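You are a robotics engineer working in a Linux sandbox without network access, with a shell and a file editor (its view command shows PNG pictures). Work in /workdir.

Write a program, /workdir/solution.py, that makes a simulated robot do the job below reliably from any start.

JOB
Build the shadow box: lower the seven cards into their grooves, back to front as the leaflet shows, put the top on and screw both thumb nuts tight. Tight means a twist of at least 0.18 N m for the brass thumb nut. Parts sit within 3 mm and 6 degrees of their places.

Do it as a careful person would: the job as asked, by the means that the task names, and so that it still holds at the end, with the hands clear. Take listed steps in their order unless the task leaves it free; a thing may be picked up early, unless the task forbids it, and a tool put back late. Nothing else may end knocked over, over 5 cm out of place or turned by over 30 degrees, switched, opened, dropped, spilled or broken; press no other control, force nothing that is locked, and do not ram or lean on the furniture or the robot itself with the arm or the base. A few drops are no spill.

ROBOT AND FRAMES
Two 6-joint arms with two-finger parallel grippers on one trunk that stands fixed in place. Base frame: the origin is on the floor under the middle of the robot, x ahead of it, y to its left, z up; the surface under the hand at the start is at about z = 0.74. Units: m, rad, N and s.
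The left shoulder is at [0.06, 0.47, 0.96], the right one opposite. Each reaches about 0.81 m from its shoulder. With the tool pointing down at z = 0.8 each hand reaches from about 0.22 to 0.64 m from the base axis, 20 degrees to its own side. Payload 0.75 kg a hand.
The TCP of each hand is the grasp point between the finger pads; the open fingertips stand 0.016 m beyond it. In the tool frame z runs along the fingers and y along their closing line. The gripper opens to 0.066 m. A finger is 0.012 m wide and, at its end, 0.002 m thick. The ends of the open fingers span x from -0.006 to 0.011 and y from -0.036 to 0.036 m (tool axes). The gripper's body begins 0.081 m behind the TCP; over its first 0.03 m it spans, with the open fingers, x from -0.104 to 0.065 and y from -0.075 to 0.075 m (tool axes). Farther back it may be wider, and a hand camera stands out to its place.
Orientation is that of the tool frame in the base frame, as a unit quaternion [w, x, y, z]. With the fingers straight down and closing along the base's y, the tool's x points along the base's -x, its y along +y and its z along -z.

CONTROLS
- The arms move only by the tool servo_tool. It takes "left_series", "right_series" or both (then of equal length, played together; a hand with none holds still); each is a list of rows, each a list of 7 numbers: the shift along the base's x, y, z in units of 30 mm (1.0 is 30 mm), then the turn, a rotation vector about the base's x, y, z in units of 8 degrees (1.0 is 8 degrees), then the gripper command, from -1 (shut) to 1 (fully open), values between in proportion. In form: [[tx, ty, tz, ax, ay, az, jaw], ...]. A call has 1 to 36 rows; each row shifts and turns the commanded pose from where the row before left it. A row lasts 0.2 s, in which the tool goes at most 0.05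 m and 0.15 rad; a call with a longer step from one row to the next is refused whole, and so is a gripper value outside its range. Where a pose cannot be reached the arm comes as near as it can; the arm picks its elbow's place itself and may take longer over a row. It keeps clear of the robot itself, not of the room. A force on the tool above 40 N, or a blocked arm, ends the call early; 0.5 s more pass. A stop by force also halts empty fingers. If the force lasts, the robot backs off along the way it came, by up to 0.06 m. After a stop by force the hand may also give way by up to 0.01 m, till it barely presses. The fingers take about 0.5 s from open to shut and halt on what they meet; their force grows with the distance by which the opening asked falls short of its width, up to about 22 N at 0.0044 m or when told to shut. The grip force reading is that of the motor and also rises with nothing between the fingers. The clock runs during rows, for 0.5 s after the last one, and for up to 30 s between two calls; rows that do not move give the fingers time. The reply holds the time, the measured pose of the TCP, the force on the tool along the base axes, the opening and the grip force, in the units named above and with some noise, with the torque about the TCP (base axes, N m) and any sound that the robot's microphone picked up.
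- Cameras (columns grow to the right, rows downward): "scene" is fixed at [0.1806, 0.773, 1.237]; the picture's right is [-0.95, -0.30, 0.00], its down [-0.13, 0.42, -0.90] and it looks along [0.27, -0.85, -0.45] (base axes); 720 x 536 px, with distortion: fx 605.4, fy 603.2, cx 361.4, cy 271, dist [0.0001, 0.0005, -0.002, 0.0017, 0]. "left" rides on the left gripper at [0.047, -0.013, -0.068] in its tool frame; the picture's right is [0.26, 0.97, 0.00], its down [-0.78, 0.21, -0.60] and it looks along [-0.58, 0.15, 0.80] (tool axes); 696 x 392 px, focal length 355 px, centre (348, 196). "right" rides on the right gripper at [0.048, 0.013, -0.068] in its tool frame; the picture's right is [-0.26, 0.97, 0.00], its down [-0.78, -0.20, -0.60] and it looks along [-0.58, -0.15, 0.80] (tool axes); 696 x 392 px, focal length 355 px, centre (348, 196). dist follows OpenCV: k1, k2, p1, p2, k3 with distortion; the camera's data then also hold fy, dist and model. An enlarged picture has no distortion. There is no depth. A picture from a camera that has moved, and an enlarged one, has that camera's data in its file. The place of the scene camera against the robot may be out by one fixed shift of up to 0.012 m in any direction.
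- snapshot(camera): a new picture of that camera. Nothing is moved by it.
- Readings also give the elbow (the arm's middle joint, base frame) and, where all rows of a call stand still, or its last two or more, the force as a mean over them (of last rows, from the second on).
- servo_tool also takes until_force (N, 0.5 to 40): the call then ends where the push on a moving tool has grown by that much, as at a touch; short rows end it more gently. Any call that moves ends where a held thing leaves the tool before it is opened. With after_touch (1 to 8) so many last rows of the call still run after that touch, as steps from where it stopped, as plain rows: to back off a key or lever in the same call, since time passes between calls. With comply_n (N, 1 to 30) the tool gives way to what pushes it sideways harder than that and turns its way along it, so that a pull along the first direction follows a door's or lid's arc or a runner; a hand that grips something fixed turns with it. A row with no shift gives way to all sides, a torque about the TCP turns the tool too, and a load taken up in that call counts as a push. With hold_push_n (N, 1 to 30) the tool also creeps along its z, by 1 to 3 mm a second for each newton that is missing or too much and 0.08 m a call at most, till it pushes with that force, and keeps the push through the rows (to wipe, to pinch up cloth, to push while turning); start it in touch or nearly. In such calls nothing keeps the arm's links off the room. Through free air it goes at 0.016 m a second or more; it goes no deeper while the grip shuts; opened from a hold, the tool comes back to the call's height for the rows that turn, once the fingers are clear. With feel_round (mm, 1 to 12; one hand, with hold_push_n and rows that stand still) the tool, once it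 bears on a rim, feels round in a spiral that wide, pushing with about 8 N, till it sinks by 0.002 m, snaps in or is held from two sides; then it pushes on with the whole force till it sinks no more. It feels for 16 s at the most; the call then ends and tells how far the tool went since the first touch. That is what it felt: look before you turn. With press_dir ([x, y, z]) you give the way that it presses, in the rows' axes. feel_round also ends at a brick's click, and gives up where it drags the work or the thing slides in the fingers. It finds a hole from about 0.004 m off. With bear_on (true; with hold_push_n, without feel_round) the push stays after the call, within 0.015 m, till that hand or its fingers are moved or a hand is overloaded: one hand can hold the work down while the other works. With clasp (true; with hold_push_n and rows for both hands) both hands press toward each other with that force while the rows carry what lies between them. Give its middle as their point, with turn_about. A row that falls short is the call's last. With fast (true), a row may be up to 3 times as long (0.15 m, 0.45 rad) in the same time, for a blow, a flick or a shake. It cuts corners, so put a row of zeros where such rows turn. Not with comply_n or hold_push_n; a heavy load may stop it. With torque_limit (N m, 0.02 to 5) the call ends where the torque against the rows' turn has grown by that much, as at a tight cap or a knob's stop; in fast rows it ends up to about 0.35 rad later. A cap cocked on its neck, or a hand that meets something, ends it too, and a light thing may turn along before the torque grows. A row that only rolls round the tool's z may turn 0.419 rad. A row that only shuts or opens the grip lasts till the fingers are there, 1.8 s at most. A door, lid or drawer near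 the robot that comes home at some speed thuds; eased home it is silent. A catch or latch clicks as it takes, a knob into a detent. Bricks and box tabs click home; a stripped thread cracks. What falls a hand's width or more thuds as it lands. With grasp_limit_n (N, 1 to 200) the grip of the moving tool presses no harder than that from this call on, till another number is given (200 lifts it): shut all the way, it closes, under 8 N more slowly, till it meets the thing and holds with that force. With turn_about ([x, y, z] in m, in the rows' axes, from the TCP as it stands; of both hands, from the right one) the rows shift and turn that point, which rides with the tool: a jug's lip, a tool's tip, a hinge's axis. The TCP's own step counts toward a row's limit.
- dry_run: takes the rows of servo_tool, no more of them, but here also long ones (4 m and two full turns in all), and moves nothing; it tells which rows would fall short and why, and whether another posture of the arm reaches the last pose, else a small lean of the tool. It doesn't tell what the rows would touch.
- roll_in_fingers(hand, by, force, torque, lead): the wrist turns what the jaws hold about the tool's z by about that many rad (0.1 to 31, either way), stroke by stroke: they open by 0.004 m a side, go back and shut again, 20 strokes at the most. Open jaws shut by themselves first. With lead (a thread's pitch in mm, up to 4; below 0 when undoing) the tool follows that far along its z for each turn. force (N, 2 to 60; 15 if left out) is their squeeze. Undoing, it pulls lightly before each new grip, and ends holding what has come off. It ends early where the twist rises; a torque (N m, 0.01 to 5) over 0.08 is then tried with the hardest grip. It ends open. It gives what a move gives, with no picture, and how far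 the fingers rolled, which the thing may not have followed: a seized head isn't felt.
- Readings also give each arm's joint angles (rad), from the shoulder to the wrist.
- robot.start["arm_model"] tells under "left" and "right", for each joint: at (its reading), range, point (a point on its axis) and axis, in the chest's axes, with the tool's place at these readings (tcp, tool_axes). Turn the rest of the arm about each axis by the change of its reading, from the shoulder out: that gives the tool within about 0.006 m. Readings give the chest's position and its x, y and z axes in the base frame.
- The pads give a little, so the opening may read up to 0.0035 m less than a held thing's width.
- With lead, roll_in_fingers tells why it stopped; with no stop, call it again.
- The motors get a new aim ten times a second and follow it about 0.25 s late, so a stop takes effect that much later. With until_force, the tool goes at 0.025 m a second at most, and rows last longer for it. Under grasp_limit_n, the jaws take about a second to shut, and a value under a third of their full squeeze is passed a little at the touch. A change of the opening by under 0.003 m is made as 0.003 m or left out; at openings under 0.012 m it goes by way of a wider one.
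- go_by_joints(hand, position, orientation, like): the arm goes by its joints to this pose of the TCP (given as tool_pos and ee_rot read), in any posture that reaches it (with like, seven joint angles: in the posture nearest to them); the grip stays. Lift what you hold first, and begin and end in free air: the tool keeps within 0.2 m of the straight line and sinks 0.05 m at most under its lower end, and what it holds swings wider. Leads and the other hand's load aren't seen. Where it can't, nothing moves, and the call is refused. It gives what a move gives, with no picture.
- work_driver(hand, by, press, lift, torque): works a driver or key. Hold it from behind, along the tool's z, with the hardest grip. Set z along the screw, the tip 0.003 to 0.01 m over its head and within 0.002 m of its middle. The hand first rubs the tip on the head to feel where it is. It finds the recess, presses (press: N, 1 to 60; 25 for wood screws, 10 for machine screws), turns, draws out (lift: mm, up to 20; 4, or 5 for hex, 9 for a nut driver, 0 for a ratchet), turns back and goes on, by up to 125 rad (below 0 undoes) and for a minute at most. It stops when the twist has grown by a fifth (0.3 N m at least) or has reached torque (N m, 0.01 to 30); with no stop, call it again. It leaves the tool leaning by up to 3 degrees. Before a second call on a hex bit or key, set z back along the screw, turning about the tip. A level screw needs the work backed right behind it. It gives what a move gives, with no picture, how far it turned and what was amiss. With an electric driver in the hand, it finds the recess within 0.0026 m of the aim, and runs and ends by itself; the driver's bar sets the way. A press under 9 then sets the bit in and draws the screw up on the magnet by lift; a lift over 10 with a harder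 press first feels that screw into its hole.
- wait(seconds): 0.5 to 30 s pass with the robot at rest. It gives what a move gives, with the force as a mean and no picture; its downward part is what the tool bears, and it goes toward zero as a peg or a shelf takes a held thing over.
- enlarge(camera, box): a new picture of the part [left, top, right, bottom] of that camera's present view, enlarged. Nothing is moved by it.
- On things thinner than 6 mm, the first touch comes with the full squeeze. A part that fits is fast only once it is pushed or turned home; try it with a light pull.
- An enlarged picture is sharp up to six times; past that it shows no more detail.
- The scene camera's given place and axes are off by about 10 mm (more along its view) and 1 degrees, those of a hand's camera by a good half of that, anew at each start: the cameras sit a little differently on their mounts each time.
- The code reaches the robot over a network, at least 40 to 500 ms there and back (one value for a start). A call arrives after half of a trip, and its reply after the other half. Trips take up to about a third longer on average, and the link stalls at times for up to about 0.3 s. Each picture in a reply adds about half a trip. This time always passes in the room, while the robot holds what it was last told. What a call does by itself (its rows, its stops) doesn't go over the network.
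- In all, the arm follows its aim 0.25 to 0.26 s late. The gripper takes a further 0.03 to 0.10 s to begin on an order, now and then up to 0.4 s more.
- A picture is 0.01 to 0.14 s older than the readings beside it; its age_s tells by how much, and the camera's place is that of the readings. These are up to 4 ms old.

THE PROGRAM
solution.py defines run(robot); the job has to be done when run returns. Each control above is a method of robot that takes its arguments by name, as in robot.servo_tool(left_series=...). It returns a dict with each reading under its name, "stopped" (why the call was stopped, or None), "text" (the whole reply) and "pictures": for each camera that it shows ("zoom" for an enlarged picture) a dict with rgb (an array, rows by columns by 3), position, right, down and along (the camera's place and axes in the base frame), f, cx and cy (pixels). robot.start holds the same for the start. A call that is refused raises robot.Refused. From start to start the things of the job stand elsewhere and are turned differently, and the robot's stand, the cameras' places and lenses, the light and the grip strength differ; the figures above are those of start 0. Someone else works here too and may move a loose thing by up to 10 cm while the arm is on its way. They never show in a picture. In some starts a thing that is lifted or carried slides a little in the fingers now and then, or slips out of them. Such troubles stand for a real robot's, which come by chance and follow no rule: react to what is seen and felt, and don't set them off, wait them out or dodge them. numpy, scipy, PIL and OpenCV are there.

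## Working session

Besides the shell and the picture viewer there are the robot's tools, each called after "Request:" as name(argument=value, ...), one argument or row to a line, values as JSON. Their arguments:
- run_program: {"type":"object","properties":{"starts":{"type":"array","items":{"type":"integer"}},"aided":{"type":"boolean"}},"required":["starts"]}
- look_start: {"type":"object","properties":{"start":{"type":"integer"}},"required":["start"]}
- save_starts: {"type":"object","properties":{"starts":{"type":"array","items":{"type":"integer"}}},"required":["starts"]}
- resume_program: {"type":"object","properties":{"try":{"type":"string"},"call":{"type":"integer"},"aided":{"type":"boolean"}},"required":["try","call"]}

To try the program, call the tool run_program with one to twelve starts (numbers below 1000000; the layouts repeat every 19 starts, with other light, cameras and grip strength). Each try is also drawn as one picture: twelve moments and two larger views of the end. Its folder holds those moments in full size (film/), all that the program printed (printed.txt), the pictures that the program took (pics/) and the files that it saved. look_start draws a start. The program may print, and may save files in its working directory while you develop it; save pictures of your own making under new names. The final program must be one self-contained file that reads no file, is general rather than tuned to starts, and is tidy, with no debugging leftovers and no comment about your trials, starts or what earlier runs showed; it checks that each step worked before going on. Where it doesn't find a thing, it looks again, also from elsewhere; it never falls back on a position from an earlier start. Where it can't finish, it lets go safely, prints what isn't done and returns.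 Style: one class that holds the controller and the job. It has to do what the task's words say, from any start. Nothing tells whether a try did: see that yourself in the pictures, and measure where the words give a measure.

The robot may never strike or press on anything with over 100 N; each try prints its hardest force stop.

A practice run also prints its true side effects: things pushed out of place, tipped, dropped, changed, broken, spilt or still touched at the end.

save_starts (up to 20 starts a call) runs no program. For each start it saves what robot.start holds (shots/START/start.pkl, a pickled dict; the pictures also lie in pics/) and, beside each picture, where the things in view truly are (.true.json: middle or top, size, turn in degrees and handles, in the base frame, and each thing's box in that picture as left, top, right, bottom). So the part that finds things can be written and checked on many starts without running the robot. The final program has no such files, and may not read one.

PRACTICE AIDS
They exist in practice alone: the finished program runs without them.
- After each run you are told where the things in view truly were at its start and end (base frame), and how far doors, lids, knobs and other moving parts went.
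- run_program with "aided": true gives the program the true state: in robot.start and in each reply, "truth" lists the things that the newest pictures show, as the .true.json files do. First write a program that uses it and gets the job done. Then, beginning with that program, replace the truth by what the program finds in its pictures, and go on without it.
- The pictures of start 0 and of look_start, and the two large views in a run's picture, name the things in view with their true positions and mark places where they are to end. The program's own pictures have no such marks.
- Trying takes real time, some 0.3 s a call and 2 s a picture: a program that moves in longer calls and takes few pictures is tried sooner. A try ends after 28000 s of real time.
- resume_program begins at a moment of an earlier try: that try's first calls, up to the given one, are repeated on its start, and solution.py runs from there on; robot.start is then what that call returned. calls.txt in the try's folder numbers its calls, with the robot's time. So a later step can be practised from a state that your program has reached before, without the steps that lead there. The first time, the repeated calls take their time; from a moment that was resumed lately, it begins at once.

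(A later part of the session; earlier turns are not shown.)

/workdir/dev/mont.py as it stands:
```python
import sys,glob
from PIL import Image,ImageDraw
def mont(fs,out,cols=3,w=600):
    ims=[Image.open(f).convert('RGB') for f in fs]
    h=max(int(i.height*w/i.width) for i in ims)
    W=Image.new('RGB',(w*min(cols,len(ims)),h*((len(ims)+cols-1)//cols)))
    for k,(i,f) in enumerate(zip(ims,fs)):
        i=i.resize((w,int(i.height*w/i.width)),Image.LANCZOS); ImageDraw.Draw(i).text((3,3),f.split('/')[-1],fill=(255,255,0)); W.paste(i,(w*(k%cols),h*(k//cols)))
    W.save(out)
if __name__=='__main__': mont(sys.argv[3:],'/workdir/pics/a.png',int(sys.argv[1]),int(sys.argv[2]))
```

Request:
run_program(
  starts=[106],
  aided=true,
)

```text
start 106: the program ran to its end; ended at 111 s after 74 calls; force stops 1, the hardest at 40 N; side effects: none; picture: runs/036_start106/film.png
truly, at the start (base frame, m): black tree card middle [0.41, -0.28, 0.787], turned -90.0 degrees; green meadow card middle [0.405, 0.095, 0.787], turned -90.0 degrees; teal pine wood card middle [0.53, -0.28, 0.787], turned -90.0 degrees; blue hill card middle [0.465, 0.095, 0.787], turned -90.0 degrees; purple mountain card middle [0.47, -0.28, 0.787], turned -90.0 degrees; pink cloud card middle [0.345, 0.095, 0.787], turned -90.0 degrees; yellow sun card middle [0.525, 0.095, 0.787], turned -90.0 degrees; oak top with a knob middle [0.413, 0.274, 0.766], turned 100.0 degrees; brass thumb nut middle [0.505, -0.4, 0.751], turned 90.0 degrees; brass thumb nut middle [0.435, -0.4, 0.751], turned 90.0 degrees; grooved oak frame middle [0.45, -0.09, 0.802], turned -90.0 degrees; shadow box project tray middle [0.43, -0.09, 0.75], turned -90.0 degrees
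truly, at the end (base frame, m): black tree card middle [0.41, -0.28, 0.787], turned -90.0 degrees; green meadow card middle [0.405, 0.095, 0.787], turned -90.0 degrees; teal pine wood card middle [0.53, -0.28, 0.787], turned -90.0 degrees; blue hill card middle [0.465, 0.095, 0.787], turned -90.0 degrees; purple mountain card middle [0.47, -0.28, 0.787], turned -90.0 degrees; pink cloud card middle [0.376, -0.063, 0.797], turned -91.0 degrees; yellow sun card middle [0.386, -0.064, 0.797], turned -91.0 degrees; oak top with a knob middle [0.413, 0.274, 0.766], turned 100.0 degrees; brass thumb nut middle [0.505, -0.4, 0.751], turned 90.0 degrees; brass thumb nut middle [0.435, -0.4, 0.751], turned 90.0 degrees; grooved oak frame middle [0.358, -0.062, 0.802], turned -91.0 degrees; shadow box project tray middle [0.43, -0.09, 0.75], turned -90.0 degrees; shadow box leaflet middle [0.746, 0.015, 0.873], turned -89.0 degrees
```

```bash
cd /workdir; sed -n 1,24p runs/036_start106/log.txt | cut -c1-260; grep -n "yellow\|pink" runs/036_start106/log.txt | cut -c1-200; ls runs/036_start106 runs/036_start106/film
```

```text
  0   0.0 STEP finding the parts
  1   3.0   mv left [ 301.  241. 1012.] [-5. -7.  1.] err [ 0.3 -0.8  9. ] 0.9deg st 0.405 F [4.3, -3.6, 4.2] op 0.0659
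  2   3.0 eye left 0.973
  3   5.2   mv right [ 296. -280. 1018.] [5. 7. 1.] err [ 0.7 -0.7  1.2] 0.3deg st 0.388 F [-0.5, 1.1, 0.7] op 0.0659
  4   5.2 eye right 0.957
  5   7.8   mv left [306.  76. 997.] [-35.  -8.   0.] err [-2.2  1.8 -9.1] 1.2deg st 0.499 F [0.8, -3.0, -0.2] op 0.0659
  7  10.1   mv right [ 301. -117. 1002.] [35.  8.  0.] err [-0.6 -2.3 -8.8] 1.3deg st 0.470 F [-3.6, -5.2, -5.2] op 0.0659
  8  10.1 frame [np.float64(0.81), np.float64(0.81)]
  9  13.7    servo_tool STOP stopped in row 7 (left hand): the force on the tool passed its limit at 40 N (the readings are from after the stop) (hand on the other arm); the commanded pose is now the measured one ['left hand out of reach, approached as far as 
  9  13.7   mv left [303. -63. 925.] [-16. -10. -12.] err [19.3 38.7 15.2] 2.8deg st 0.561 F [3.3, -7.7, 4.9] op 0.0659
 10  13.7 frame 0.799
 11  17.3   mv left [380.  64. 898.] [-72. -25.  -3.] err [-1.5  0.3 10.2] 1.4deg st 0.461 F [-1.9, 1.1, 1.8] op 0.0659
 12  17.3 frame 0.735
 13  19.6   mv right [ 297. -116.  930.] [ 16.   9. -12.] err [-1.7  0.1  1.6] 0.4deg st 0.409 F [2.1, 3.0, 1.8] op 0.0659
 14  19.6 frame 0.71
 15  23.2   mv right [ 376. -249.  901.] [72. 25. -3.] err [-1.   0.3 -0.7] 1.6deg st 0.356 F [3.5, 1.1, -0.9] op 0.0659
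 16  23.2 frame 0.781
 16  23.2 calibrated [0.15 0.12 0.09 0.1  0.16 0.13] [450.09 -90.19 744.04] 0.202
 17  27.6   mv left [310. 122. 988.] [-13.  -7.  -1.] err [ 0.  -0.3 -4.1] 1.2deg st 0.464 F [2.0, -2.4, 1.2] op 0.0659
 19  31.1   mv right [ 306. -302.  993.] [13.  7. -1.] err [1.2 0.1 2.3] 1.2deg st 0.364 F [1.9, 0.0, 0.9] op 0.0659
 20  31.1 yellow 0.577 [524.31  95.49 742.41] [ 0.03 -0.19 -0.11]
 20  31.1 pink 0.71 [347.27  95.14 744.7 ] [ 0.04 -2.18  0.17]
 20  31.1 purple 0.737 [ 469.6  -279.96  744.15] [-0.    0.15  0.24]
 20  31.1 blue 0.699 [464.93  95.3  743.77] [ 0.02  0.13 -0.13]
21: 20  31.1 yellow 0.577 [524.31  95.49 742.41] [ 0.03 -0.19 -0.11]
22: 20  31.1 pink 0.71 [347.27  95.14 744.7 ] [ 0.04 -2.18  0.17]
45: 35  54.7 STEP putting the yellow card in
49: 39  66.3 yellow 0.672 (array([-0.13, -0.29,  0.14]), array([-0.45,  0.45,  0.17]))
57: 46  76.3 yellow 0.923 [  0.43   2.01 128.03   0.9   -0.73   0.25] moved [ 0.49  0.72  0.6   0.29 -0.32  0.07]
63: 51  82.1 yellow 0.945 [ 1.37  0.72 79.   -0.22 -0.21  0.01] moved [ 0.67  1.27 -0.97  0.12 -0.1   0.17]
68: 55  87.1 seat yellow [1.   1.   0.04 0.  ]
69: 55  87.1 STEP putting the pink card in
72: 58  91.1 pink 0.729 (array([ 0.26, -2.09,  0.  ]), array([0.46, 0.  , 0.13]))
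81: 66 101.7 pink 0.962 [ -0.03   2.85 122.16   0.74   0.31  -0.14] moved [ 0.07  0.75 -1.97  0.12  0.06 -0.11]
86: 70 106.1 pink 0.911 [ 0.97  1.75 77.85  0.03 -0.77  0.14] moved [ 1.7   1.   -1.16  0.11 -0.83  0.27]
91: 74 111.0 seat pink [0.96 0.99 0.   0.  ]
runs/036_start106:
calls.txt
film
film.png
log.pkl
log.txt
pics
printed.txt
solution.py

runs/036_start106/film:
00_0s.png
01_14s.png
02_20s.png
03_36s.png
04_48s.png
05_59s.png
06_65s.png
07_76s.png
08_87s.png
09_98s.png
10_103s.png
11_111s.png
```

View /workdir/runs/036_start106/film.png

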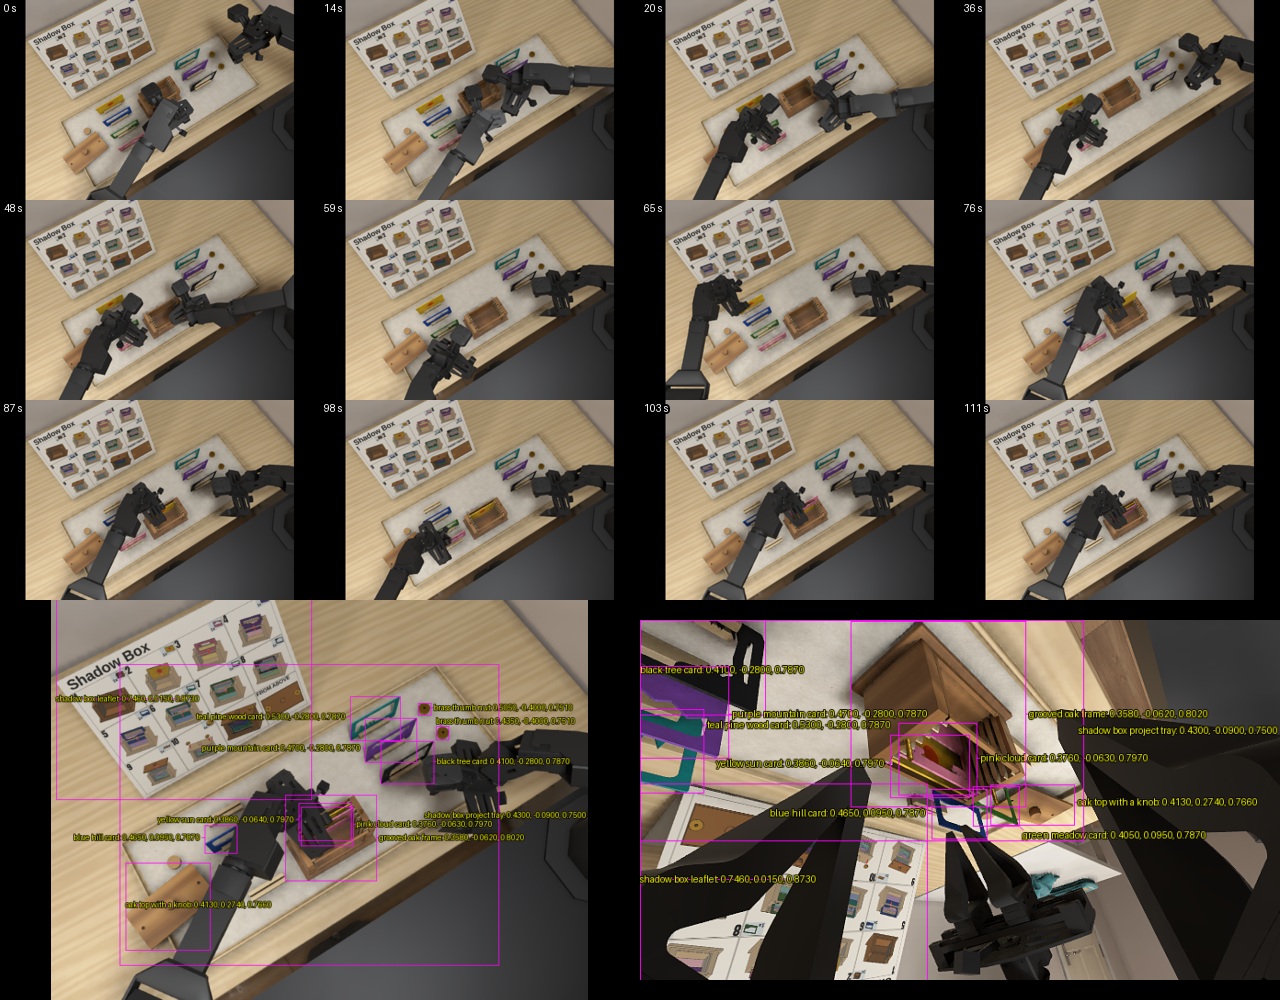

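```bash
cd /workdir; for s in 105:258:289 107:240:266 108:220:259; do IFS=: read n a b <<< "$s"; echo == $n; awk -v a=$a -v b=$b '$1>=a && $1<=b' runs/035_start$n/log.txt | cut -c1-170 | grep -v "hole \[" ; done; ls runs/035_start105/pics | tail -20
```

```text
== 105
258 416.6 find nut 0.714 [ 580.12 -320.5   743.21   -0.      0.01   -0.  ]
259 420.1   mv right [ 584. -321.  810.] [-15.   0.   0.] err [-5.2 -1.8 -5.3] 0.6deg st 0.547 F [0.4, 0.1, -0.9] op 0.0659
260 420.1 nut 0.894 1 [ 0.64  1.35 -0.11  0.04  0.3   0.  ] [-1.05  5.14 61.3 ] in frame [ 135.95 -323.42   -0.25]
261 421.7   mv right [ 584. -320.  785.] [-15.   0.   0.] err [-1.7 -0.7  0.3] 0.3deg st 0.546 F [-11.9, -2.3, -1.1] op 0.0419
262 423.1   mv right [ 584. -320.  765.] [-15.   0.   0.] err [ 0.8  0.2 -1.6] 0.5deg st 0.545 F [-1.6, -0.2, -1.3] op 0.0419
263 424.4   mv right [ 584. -320.  765.] [-15.   0.   0.] err [-0.5 -1.6 -4.1] 0.3deg st 0.545 F [4.6, 1.8, -3.4] op 0.0419
264 425.6   mv right [ 584. -320.  765.] [-15.   0.   0.] err [ 1.8 -0.   3.1] 0.3deg st 0.545 F [2.9, 0.2, -0.9] op 0.0419
265 426.9   mv right [ 584. -320.  765.] [-15.   0.   0.] err [-0.6 -0.4  0.7] 0.1deg st 0.545 F [-10.9, -3.7, -0.3] op 0.0419
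266 427.9 grip 0.025 30.6
267 429.6   mv right [ 584. -320.  796.] [-15.   0.   0.] err [ 1.5  0.6 -2.8] 0.3deg st 0.547 F [-5.9, -0.9, -2.4] op 0.0246
268 431.6   mv right [ 586. -320.  912.] [-15.  -0.   0.] err [3.3 0.9 2.1] 0.2deg st 0.568 F [-1.0, -0.2, -2.4] op 0.0246
269 434.7   mv right [439. -70. 912.] [-43.   0.   0.] err [-0.6  0.1 -1.8] 2.1deg st 0.572 F [-7.3, -6.9, -4.4] op 0.0246
270 434.7 frame 0.712 [-2.39 -0.67 -0.26 -0.14 -0.43 -1.33]
271 436.5   mv right [434. -70. 896.] [-44.  -0.  -0.] err [ 0.8  0.6 -0.2] 0.4deg st 0.563 F [0.1, 0.0, -2.8] op 0.0246
272 436.5 nut 0.81 1 [-0.28 -0.39  0.85 -0.09 -0.01 -0.  ] [ 3.79 -0.45 21.99] in frame [  0.52 -66.62 130.65]
272 436.5 box 0.929 [-1.52  1.63  1.48  0.11  0.1  -0.25]
273 438.2   mv right [433. -69. 887.] [-45.   0.  -0.] err [ 0.3 -1.2  2.6] 0.3deg st 0.561 F [-6.8, -8.2, -3.3] op 0.0246
274 439.6   mv right [433. -69. 887.] [-45.   0.  -0.] err [-0.5  0.4  1.2] 0.5deg st 0.561 F [-3.1, -3.6, -1.1] op 0.0246
275 441.5   mv right [433. -69. 867.] [-45.   0.  -0.] err [-0.1  0.4  5.2] 0.7deg st 0.557 F [6.2, 6.5, 7.9] op 0.023
276 441.5 nut 0.37
276 441.5 TROUBLE putting the right nut on the nut is not at the fingers
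279 445.1   mv left [ 341.  142. 1016.] [-65. -27.  -7.] err [ 0.7 -0.2 -2.7] 0.3deg st 0.421 F [-0.1, 0.9, -3.6] op 0.0656
280 446.5   mv right [433. -69. 902.] [-45.   1.  -1.] err [-0.4  0.6 -2.2] 0.4deg st 0.563 F [1.9, 1.8, -2.1] op 0.023
281 451.4   mv right [ 584. -321.  795.] [-15.   0.   0.] err [-3.9  0.2  3.6] 2.2deg st 0.546 F [-3.2, -0.6, -1.2] op 0.023
282 452.6   mv right [ 584. -321.  785.] [-15.   0.   0.] err [-0.3  0.8 -1. ] 0.3deg st 0.545 F [4.1, 0.2, -1.5] op 0.023
283 453.9   mv right [ 584. -321.  785.] [-15.   0.   0.] err [1.4 0.  0.6] 0.3deg st 0.545 F [1.9, 0.6, -0.2] op 0.023
284 455.2   mv right [ 584. -321.  785.] [-15.   0.   0.] err [-0.5 -1.3 -1. ] 0.2deg st 0.545 F [6.1, 1.8, -1.2] op 0.023
285 456.4   mv right [ 584. -321.  785.] [-15.   0.   0.] err [-0.7  0.2 -0.6] 0.2deg st 0.545 F [-4.6, -1.6, -1.5] op 0.023
286 458.1   mv right [ 584. -321.  765.] [-15.   0.   0.] err [-0.6  0.5  1.3] 0.4deg st 0.545 F [-10.9, -3.9, -0.6] op 0.023
289 461.4   mv right [ 584. -320.  817.] [-15.   0.  -0.] err [ 0.6  1.3 -2.2] 0.4deg st 0.547 F [6.2, 1.3, -0.3] op 0.0432
289 461.4 STEP putting the right nut on
== 107
240 399.6   mv right [ 487. -301.  811.] [-15.   0.   0.] err [-5.3 -3.2 -4.4] 0.8deg st 0.462 F [0.6, 0.5, -0.8] op 0.0659
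241 399.6 nut 0.835 1 [ 0.24  0.1   1.23  0.06  0.04 -0.  ] [-1.18  5.26 60.81] in frame [  57.68 -311.31    0.32]
242 401.2   mv right [ 488. -301.  787.] [-15.   0.   0.] err [-0.4  0.5 -0.7] 0.3deg st 0.460 F [4.6, 1.8, 0.5] op 0.0419
243 402.7   mv right [ 488. -301.  767.] [-15.   0.   0.] err [-0.8  0.2  0.4] 0.2deg st 0.460 F [-3.0, -1.4, -1.4] op 0.0419
244 403.7 grip 0.023 30.8
245 405.4   mv right [ 487. -302.  798.] [-15.  -0.   0.] err [ 1.1  0.7 -1.5] 0.3deg st 0.461 F [7.6, 3.2, -1.6] op 0.0232
246 407.3   mv right [ 488. -301.  913.] [-15.  -0.   0.] err [-0.   0.6  0.4] 0.2deg st 0.486 F [1.8, 0.1, -1.7] op 0.0232
247 410.2   mv right [427. -59. 913.] [-45.  -0.  -0.] err [ 3.6 -0.2 -1.9] 1.9deg st 0.572 F [-6.1, -7.1, -2.1] op 0.0232
248 410.2 frame 0.705 [-0.61 -0.5  -1.11  0.16 -0.17  0.42]
249 412.1   mv right [427. -60. 896.] [-44.   0.  -0.] err [-0.9 -0.3 -3.5] 0.5deg st 0.566 F [-3.4, -4.5, -3.2] op 0.0232
250 412.1 nut 0.769 1 [ 0.21 -0.81  0.58 -0.25 -0.    0.  ] [ 3.01 -0.01 21.84] in frame [ -1.11 -68.12 127.07]
250 412.1 box 0.983 [-0.46  1.49  2.29 -0.02  0.02  0.01]
251 413.7   mv right [427. -57. 887.] [-44.   0.  -0.] err [0.3 0.1 2.7] 0.5deg st 0.565 F [8.2, 9.0, 3.0] op 0.0232
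252 415.8   mv right [427. -57. 868.] [-44.   0.  -0.] err [-1.1 -0.8  5.5] 0.3deg st 0.561 F [-1.3, -3.2, 0.3] op 0.0232
253 415.8 nut 0.544
253 415.8 TROUBLE putting the right nut on the nut is not at the fingers
256 419.5   mv left [ 333.  155. 1015.] [-65. -27.  -7.] err [ 0.4 -0.8 -1.2] 0.2deg st 0.409 F [-1.2, 1.6, -0.3] op 0.0654
257 421.0   mv right [426. -58. 903.] [-45.   0.  -1.] err [-1.7 -1.1 -2.4] 0.6deg st 0.566 F [-3.0, -3.9, -4.3] op 0.0232
258 425.6   mv right [ 487. -301.  797.] [-15.  -0.   0.] err [-0.9  1.7  8.6] 2.0deg st 0.461 F [-0.4, -0.7, -1.4] op 0.023
259 427.1   mv right [ 487. -301.  787.] [-15.  -0.   0.] err [-2.5  1.5 -2. ] 0.3deg st 0.460 F [0.2, 0.4, -2.0] op 0.023
260 428.4   mv right [ 487. -301.  787.] [-15.  -0.   0.] err [-0.8 -1.1 -0.1] 0.4deg st 0.460 F [-8.6, -3.3, -0.4] op 0.023
261 429.7   mv right [ 487. -301.  787.] [-15.  -0.   0.] err [ 1.6 -0.3  0.6] 0.4deg st 0.460 F [0.7, 0.1, -0.1] op 0.023
262 431.0   mv right [ 487. -301.  787.] [-15.  -0.   0.] err [-1.2  0.  -0.6] 0.4deg st 0.460 F [-3.5, -0.4, -0.4] op 0.023
263 432.6   mv right [ 487. -301.  767.] [-15.  -0.   0.] err [ 0.9 -0.9 -0. ] 0.3deg st 0.460 F [-4.6, -2.0, -0.8] op 0.023
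266 436.2   mv right [ 488. -302.  817.] [-15.  -0.   0.] err [ 1.1 -1.8 -2.5] 0.5deg st 0.463 F [3.8, 1.5, -1.2] op 0.043
266 436.2 STEP putting the right nut on
== 108
220 345.9   mv right [ 492. -280.  783.] [-15.  -8. -29.] err [-1.1 -1.6 -1.5] 0.5deg st 0.400 F [-2.4, -1.1, -0.6] op 0.0419
221 347.2   mv right [ 492. -280.  763.] [-15.  -8. -29.] err [-1.  -0.9  1. ] 0.1deg st 0.400 F [-1.7, -1.7, -0.8] op 0.0419
222 348.4   mv right [ 492. -280.  763.] [-15.  -8. -29.] err [-1.4 -0.2  0.1] 0.1deg st 0.400 F [-4.0, -3.4, 1.2] op 0.0419
223 349.9 grip 0.025 25.6
224 351.5   mv right [ 491. -280.  793.] [-15.  -8. -29.] err [ 0.9  1.  -2.8] 0.2deg st 0.399 F [1.5, 0.9, -2.3] op 0.0246
225 353.5   mv right [ 492. -279.  911.] [-15.  -8. -29.] err [ 1.4  0.  -0.8] 0.2deg st 0.419 F [3.0, 1.4, -0.8] op 0.023
226 357.1   mv right [420.  70. 911.] [ 30.  15. -26.] err [ 3.3  1.5 -6.5] 0.8deg st 0.575 F [-1.3, -1.4, -1.2] op 0.023
227 357.1 frame 0.687 [-0.81 -0.22 -0.11  0.01 -0.02 -0.06]
228 358.6   mv right [419.  70. 895.] [ 30.  15. -26.] err [ -1.6  -1.4 -10.8] 0.5deg st 0.571 F [10.8, 17.6, -0.5] op 0.023
229 358.6 nut 0.844 0.839 [ 0.12 -0.72 -1.91  1.11  3.61  0.  ] [ 6.23  0.12 23.46] in frame [ -1.2   65.08 117.25]
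229 358.6 box 0.473 [ 1.26  1.07 -0.72  0.25  0.63 -0.27]
230 360.2   mv right [420.  70. 886.] [ 30.  17. -29.] err [-0.1  1.5  8.3] 0.6deg st 0.561 F [1.4, 1.9, -1.9] op 0.023
231 361.5   mv right [420.  70. 886.] [ 30.  17. -29.] err [-0.8 -1.2  3.2] 0.5deg st 0.561 F [-4.1, -6.4, -1.9] op 0.023
232 362.7   mv right [420.  70. 886.] [ 30.  17. -29.] err [ 1.1  0.5 -3. ] 0.2deg st 0.561 F [7.1, 12.0, 0.4] op 0.023
233 363.9   mv right [420.  70. 886.] [ 30.  17. -29.] err [ 0.6  0.1 -3. ] 0.1deg st 0.561 F [-0.9, -1.0, -1.5] op 0.023
234 365.5   mv right [420.  70. 866.] [ 30.  17. -29.] err [ 0.6  1.7 14.8] 1.4deg st 0.558 F [1.5, 5.3, 5.8] op 0.023
235 365.5 nut 0.762 0.724 [-0.49  0.22  0.23  0.16  0.59  0.  ] [ 6.54  0.2  22.98] in frame [  0.33  69.01 115.84]
235 365.5 box 0.471 [ 0.72  0.25  0.46 -0.56  0.21  0.18]
236 367.1   mv right [422.  72. 895.] [ 30.  17. -29.] err [-0.4 -1.5  0.1] 0.5deg st 0.564 F [1.2, 3.6, -1.6] op 0.023
237 367.1 nut 0.781 0.854 [ 0.07 -0.14 -0.08 -0.26  0.3   0.  ] [ 6.5   0.08 23.11] in frame [ -0.37  65.42 129.99]
237 367.1 box 0.509 [ 0.31  0.55 -1.52  0.5  -0.02 -0.23]
238 368.6   mv right [422.  71. 884.] [ 29.  17. -29.] err [ 0.6 -0.7  0.4] 0.2deg st 0.560 F [2.8, 6.8, -2.4] op 0.023
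239 370.4   mv right [422.  71. 865.] [ 29.  17. -29.] err [ 0.7  1.9 16. ] 1.6deg st 0.557 F [-6.2, -9.3, 4.6] op 0.023
240 370.4 nut 0.767 0.704 [-0.04  0.01  0.03  0.06 -0.07  0.  ] [ 6.52  0.08 23.06] in frame [  0.9   69.4  116.99]
240 370.4 box 0.458 [-0.71  0.04  2.68 -1.12  0.09  0.31]
241 372.3   mv right [421.  74. 896.] [ 30.  16. -29.] err [-1.3  0.9  4.2] 0.4deg st 0.567 F [-7.0, -11.7, -3.7] op 0.023
242 372.3 nut 0.753 0.852 [-0.17  0.14  0.08  0.08  0.1  -0.  ] [ 6.64  0.18 22.88] in frame [ -1.59  67.98 134.28]
242 372.3 box 0.471 [-0.13 -0.17 -2.03  1.03  0.16 -0.18]
243 373.9   mv right [422.  70. 885.] [ 30.  17. -29.] err [ 1.1  0.2 -1.2] 0.1deg st 0.559 F [1.6, 3.4, -0.8] op 0.023
244 375.1   mv right [422.  70. 885.] [ 30.  17. -29.] err [ 0.5 -1.  -1.3] 0.4deg st 0.559 F [0.3, -1.1, -1.7] op 0.023
245 376.5   mv right [422.  70. 885.] [ 30.  17. -29.] err [-0.1  0.1 -0.7] 0.3deg st 0.559 F [-0.1, -0.7, -2.0] op 0.023
246 378.3   mv right [422.  70. 865.] [ 30.  17. -29.] err [ 1.2  2.7 15.2] 1.5deg st 0.556 F [-4.4, -7.3, 2.8] op 0.023
247 378.3 nut 0.523
247 378.3 TROUBLE putting the left nut on the nut is not at the fingers
250 381.7   mv left [ 333.  153. 1013.] [-65. -26.  -7.] err [-1.3  0.2 -1.5] 0.3deg st 0.411 F [-4.8, 3.2, -4.2] op 0.0656
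251 383.1   mv right [423.  72. 911.] [ 30.  18. -30.] err [ 1.4  3.4 -4.3] 0.2deg st 0.562 F [8.1, 14.3, 0.8] op 0.023
252 388.7   mv right [ 491. -280.  793.] [-15.  -8. -29.] err [-5.1 -3.4 18. ] 1.4deg st 0.399 F [1.2, 0.0, -0.5] op 0.023
253 390.1   mv right [ 491. -280.  783.] [-15.  -8. -29.] err [-0.7 -0.  -1.7] 0.3deg st 0.399 F [-2.6, -3.4, 0.1] op 0.023
254 391.3   mv right [ 491. -280.  783.] [-15.  -8. -29.] err [-0.2  0.9 -1. ] 0.3deg st 0.399 F [2.2, 1.3, -2.1] op 0.023
255 392.6   mv right [ 491. -280.  783.] [-15.  -8. -29.] err [-0.7  0.5 -0.8] 0.1deg st 0.399 F [0.9, 0.9, -2.0] op 0.023
256 394.2   mv right [ 491. -280.  763.] [-15.  -8. -29.] err [-0.1 -0.2  2.9] 0.2deg st 0.399 F [-1.9, -2.1, -0.3] op 0.023
259 397.5   mv right [ 491. -280.  816.] [-15.  -8. -29.] err [ 1.7 -0.3  0.1] 0.3deg st 0.400 F [6.4, 4.3, -1.7] op 0.0432
259 397.5 STEP putting the left nut on
297_right.json
297_right.png
299_right.json
299_right.png
310_zoom.json
310_zoom.png
312_right.json
312_right.png
316_right.json
316_right.png
332_right.json
332_right.png
335_right.json
335_right.png
348_zoom.json
348_zoom.png
350_right.json
350_right.png
353_right.json
353_right.png
```

```bash
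cd /workdir; ls runs/035_start105/pics | grep png | tail -14 | tr '\n' ' '; echo; ls runs/035_start107/pics | grep png | tail -14| tr '\n' ' '; echo; ls runs/035_start108/pics | grep png | tail -26| tr '\n' ' '; echo; grep -n "snapshot" runs/035_start105/calls.txt | tail -12; tail -3 runs/035_start105/calls.txt
```

```text
286_right.png 288_right.png 291_right.png 295_right.png 297_right.png 299_right.png 310_zoom.png 312_right.png 316_right.png 332_right.png 335_right.png 348_zoom.png 350_right.png 353_right.png 
266_zoom.png 268_right.png 272_right.png 276_right.png 278_right.png 280_right.png 288_zoom.png 290_right.png 293_right.png 309_right.png 312_right.png 321_zoom.png 323_right.png 326_right.png 
226_left.png 230_left.png 238_zoom.png 241_zoom.png 247_zoom.png 251_zoom.png 253_right.png 257_right.png 265_zoom.png 268_right.png 274_right.png 276_right.png 279_right.png 281_right.png 287_right.png 302_right.png 305_right.png 314_zoom.png 316_right.png 320_right.png 324_right.png 326_right.png 328_right.png 336_zoom.png 338_right.png 345_right.png 
247:247 403.2 s snapshot
249:249 405.0 s snapshot
252:252 408.3 s snapshot
256:256 415.0 s snapshot
258:258 416.8 s snapshot
260:260 420.2 s snapshot
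272:272 436.6 s snapshot
276:276 441.6 s snapshot
291:291 464.5 s snapshot
294:294 469.6 s snapshot
308:308 488.8 s snapshot
311:311 492.2 s snapshot
313 495.1 s servo_tool
314 499.0 s servo_tool
315 501.7 s servo_tool
```

```bash
cd /workdir; python3 dev/mont.py 2 696 runs/035_start105/pics/312_right.png runs/035_start105/pics/316_right.png runs/035_start107/pics/290_right.png runs/035_start107/pics/293_right.png runs/035_start108/pics/281_right.png runs/035_start108/pics/287_right.png
```

```text
(no output)
```

View /workdir/pics/a.png

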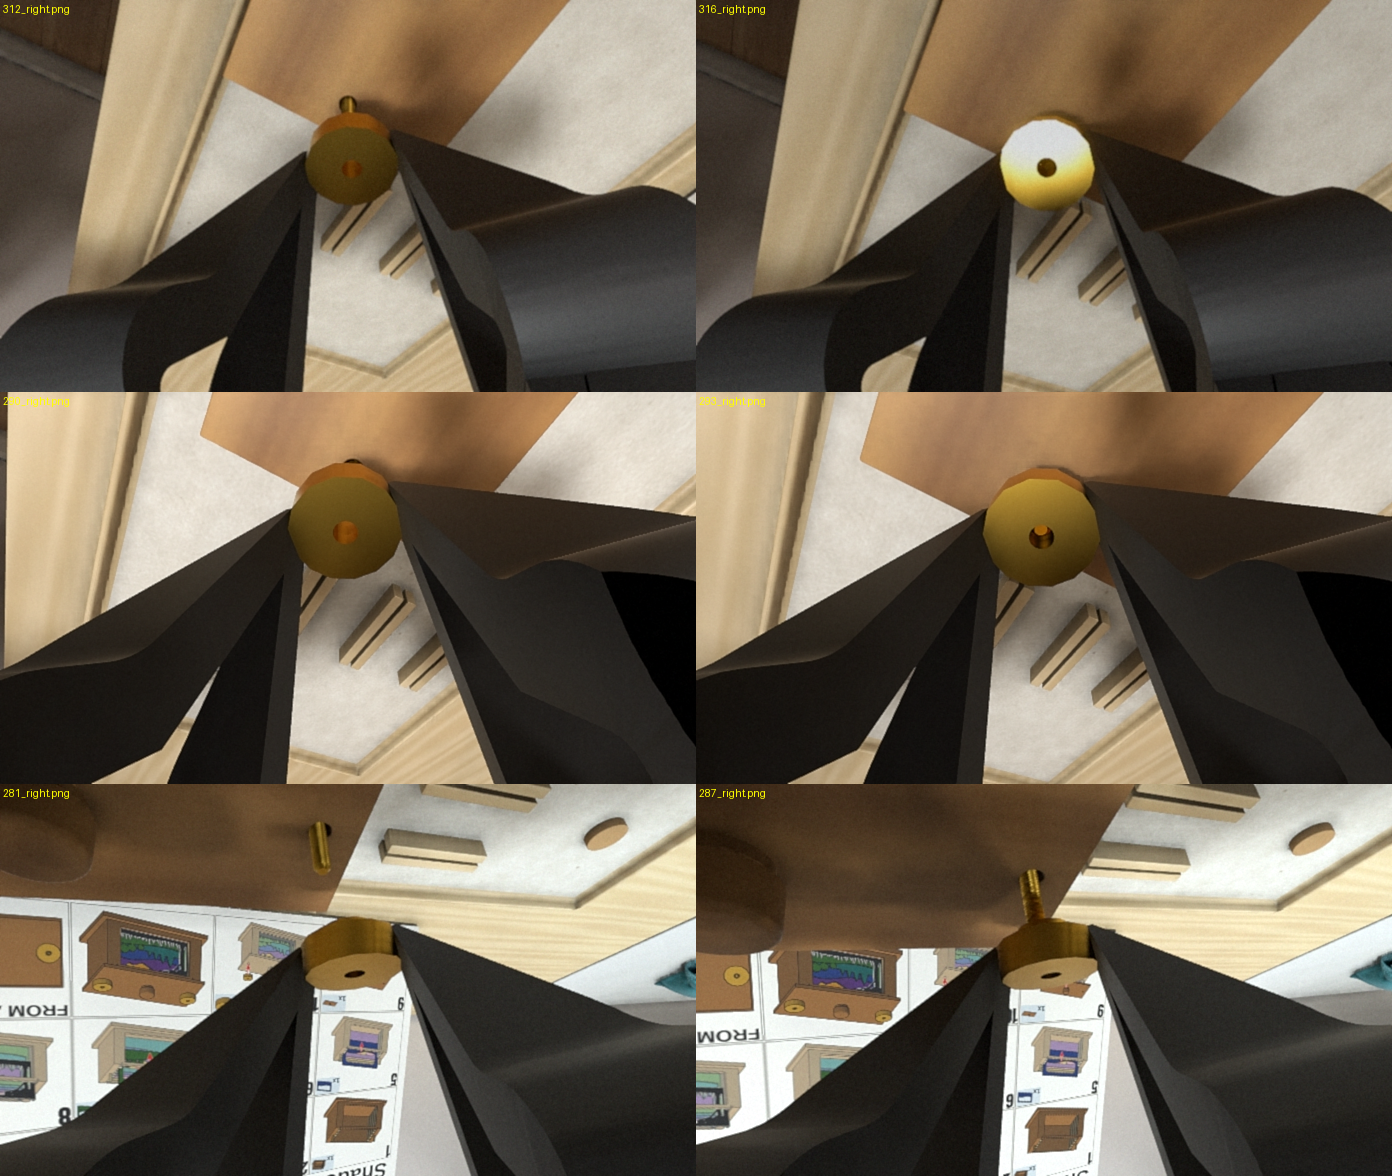

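```bash
cd /workdir; python3 - <<'E'
import glob,re,numpy as np
num=lambda s:np.array([float(v) for v in s.split()])
for d in sorted(glob.glob('runs/03[235]_start*')):
    L=open(d+'/log.txt').read()
    sv={m.group(1):num(m.group(2)) for m in re.finditer(r'\d (top|nut) [\d.]+ \[([^\]]*)\] \[[^\]]*\]\n',L)}
    ft=[num(m.group(1))[:2].round() for m in re.finditer(r'find top [\d.]+ \[([^\]]*)\]',L)]
    fn=[num(m.group(1))[:2].round() for m in re.finditer(r'find nut [\d.]+ \[([^\]]*)\]',L)]
    fr=[np.abs(num(m.group(1))[:2]).max() for m in re.finditer(r'\d frame [\d.]+ \[([^\]]*)\]',L)]
    cd=[np.abs(num(m.group(1).replace(',',' '))[:2]).max() for m in re.finditer(r'\(array\(\[([^\]]*)\]',L)]
    print(d[5:],'top',sv.get('top',[0,0])[:2],*ft,'nut',sv.get('nut',[0,0])[:2],*fn,'fr %.0f cd %.0f'%(max(fr or [0]),max(cd or [0])), re.findall(r'TROUBLE (.*)',L)[:2])
E
```

```text
032_start0 top [475.7  312.12] [475. 314.] nut [ 488.59 -333.82] [ 488. -333.] [ 452. -410.] [ 451. -411.] [ 549. -352.] [ 547. -353.] fr 2 cd 2 ['putting the left nut on the nut is not at the fingers', 'tightening the left nut the nut does not run down']
032_start1 top [510.3  375.07] [509. 375.] nut [ 538.64 -302.02] [ 539. -302.] [ 608. -303.] [ 608. -302.] fr 11 cd 1 ['tightening the left nut the nut is not at the fingers']
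032_start25 top [429.94 401.14] [429. 401.] nut [ 453.75 -299.67] [ 455. -300.] [ 384. -299.] [ 385. -301.] fr 2 cd 2 ['tightening the left nut the nut is not at the fingers', 'tightening the left nut the nut is not at the fingers']
033_start11 top [412.06 274.11] [412. 274.] nut [ 435.01 -400.3 ] [ 435. -400.] [ 505. -400.] [ 505. -400.] fr 3 cd 10 []
033_start14 top [432.27 289.63] [432. 289.] nut [ 535.3  -348.45] [ 535. -348.] [ 586. -354.] [ 585. -354.] fr 4 cd 1 []
033_start2 top [370.79 352.85] [371. 352.] nut [ 473.98 -320.31] [ 475. -322.] [ 552. -302.] [ 551. -302.] fr 8 cd 6 []
033_start7 top [0, 0] [379. 384.] [379. 384.] nut [ 509.15 -299.59] [ 509. -299.] [ 439. -300.] [ 440. -299.] fr 4 cd 1 []
035_start100 top [0, 0] [537. 413.] [538. 414.] nut [ 554.54 -289.78] [ 555. -291.] [ 485. -292.] [ 485. -292.] fr 4 cd 3 []
035_start101 top [425.44 404.23] [425. 403.] nut [ 455.35 -297.08] [ 455. -296.] [ 385. -296.] [ 386. -297.] fr 2 cd 6 []
035_start102 top [379.02 383.43] [379. 383.] nut [ 438.16 -299.62] [ 439. -300.] [ 509. -300.] [ 509. -300.] fr 5 cd 4 []
035_start103 top [0, 0] [592. 359.] [592. 359.] nut [ 480.11 -307.54] [ 480. -308.] [ 565. -320.] [ 566. -320.] fr 3 cd 3 []
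035_start104 top [410.81 359.72] [412. 360.] nut [ 483.32 -293.99] [ 482. -294.] [ 564. -298.] [ 564. -299.] fr 3 cd 2 []
035_start105 top [469.44 324.25] [469. 325.] nut [ 527.86 -300.63] [ 527. -300.] [ 580. -321.] [ 580. -320.] [ 583. -322.] fr 9 cd 4 ['putting the right nut on the nut is not at the fingers']
035_start106 top [421.92 275.79] nut [ 506.   -403.92] fr 14 cd 9 ['putting the pink card in it has not gone down its groove', 'putting the pink card in it is nowhere to be seen']
035_start107 top [0, 0] [407. 351.] [406. 351.] nut [ 554.45 -301.66] [ 554. -301.] [ 483. -301.] [ 484. -300.] [ 485. -302.] fr 2 cd 2 ['putting the right nut on the nut is not at the fingers']
035_start108 top [462.63 363.01] [463. 363.] nut [ 495.33 -280.52] [ 495. -281.] [ 493. -281.] [ 437. -285.] [ 436. -285.] fr 4 cd 5 ['putting the left nut on the nut is not at the fingers']
035_start109 top [430.88 290.77] [430. 290.] nut [ 535.6 -347.7] [ 535. -347.] [ 586. -354.] [ 585. -354.] fr 3 cd 8 []
035_start110 top [497.   355.28] [498. 355.] nut [ 605.92 -352.62] [ 606. -353.] [ 536. -353.] [ 535. -353.] fr 2 cd 1 []
035_start111 top [509.45 402.55] [509. 402.] nut [ 608.61 -294.73] [ 609. -295.] [ 530. -299.] [ 531. -300.] fr 3 cd 2 []
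```

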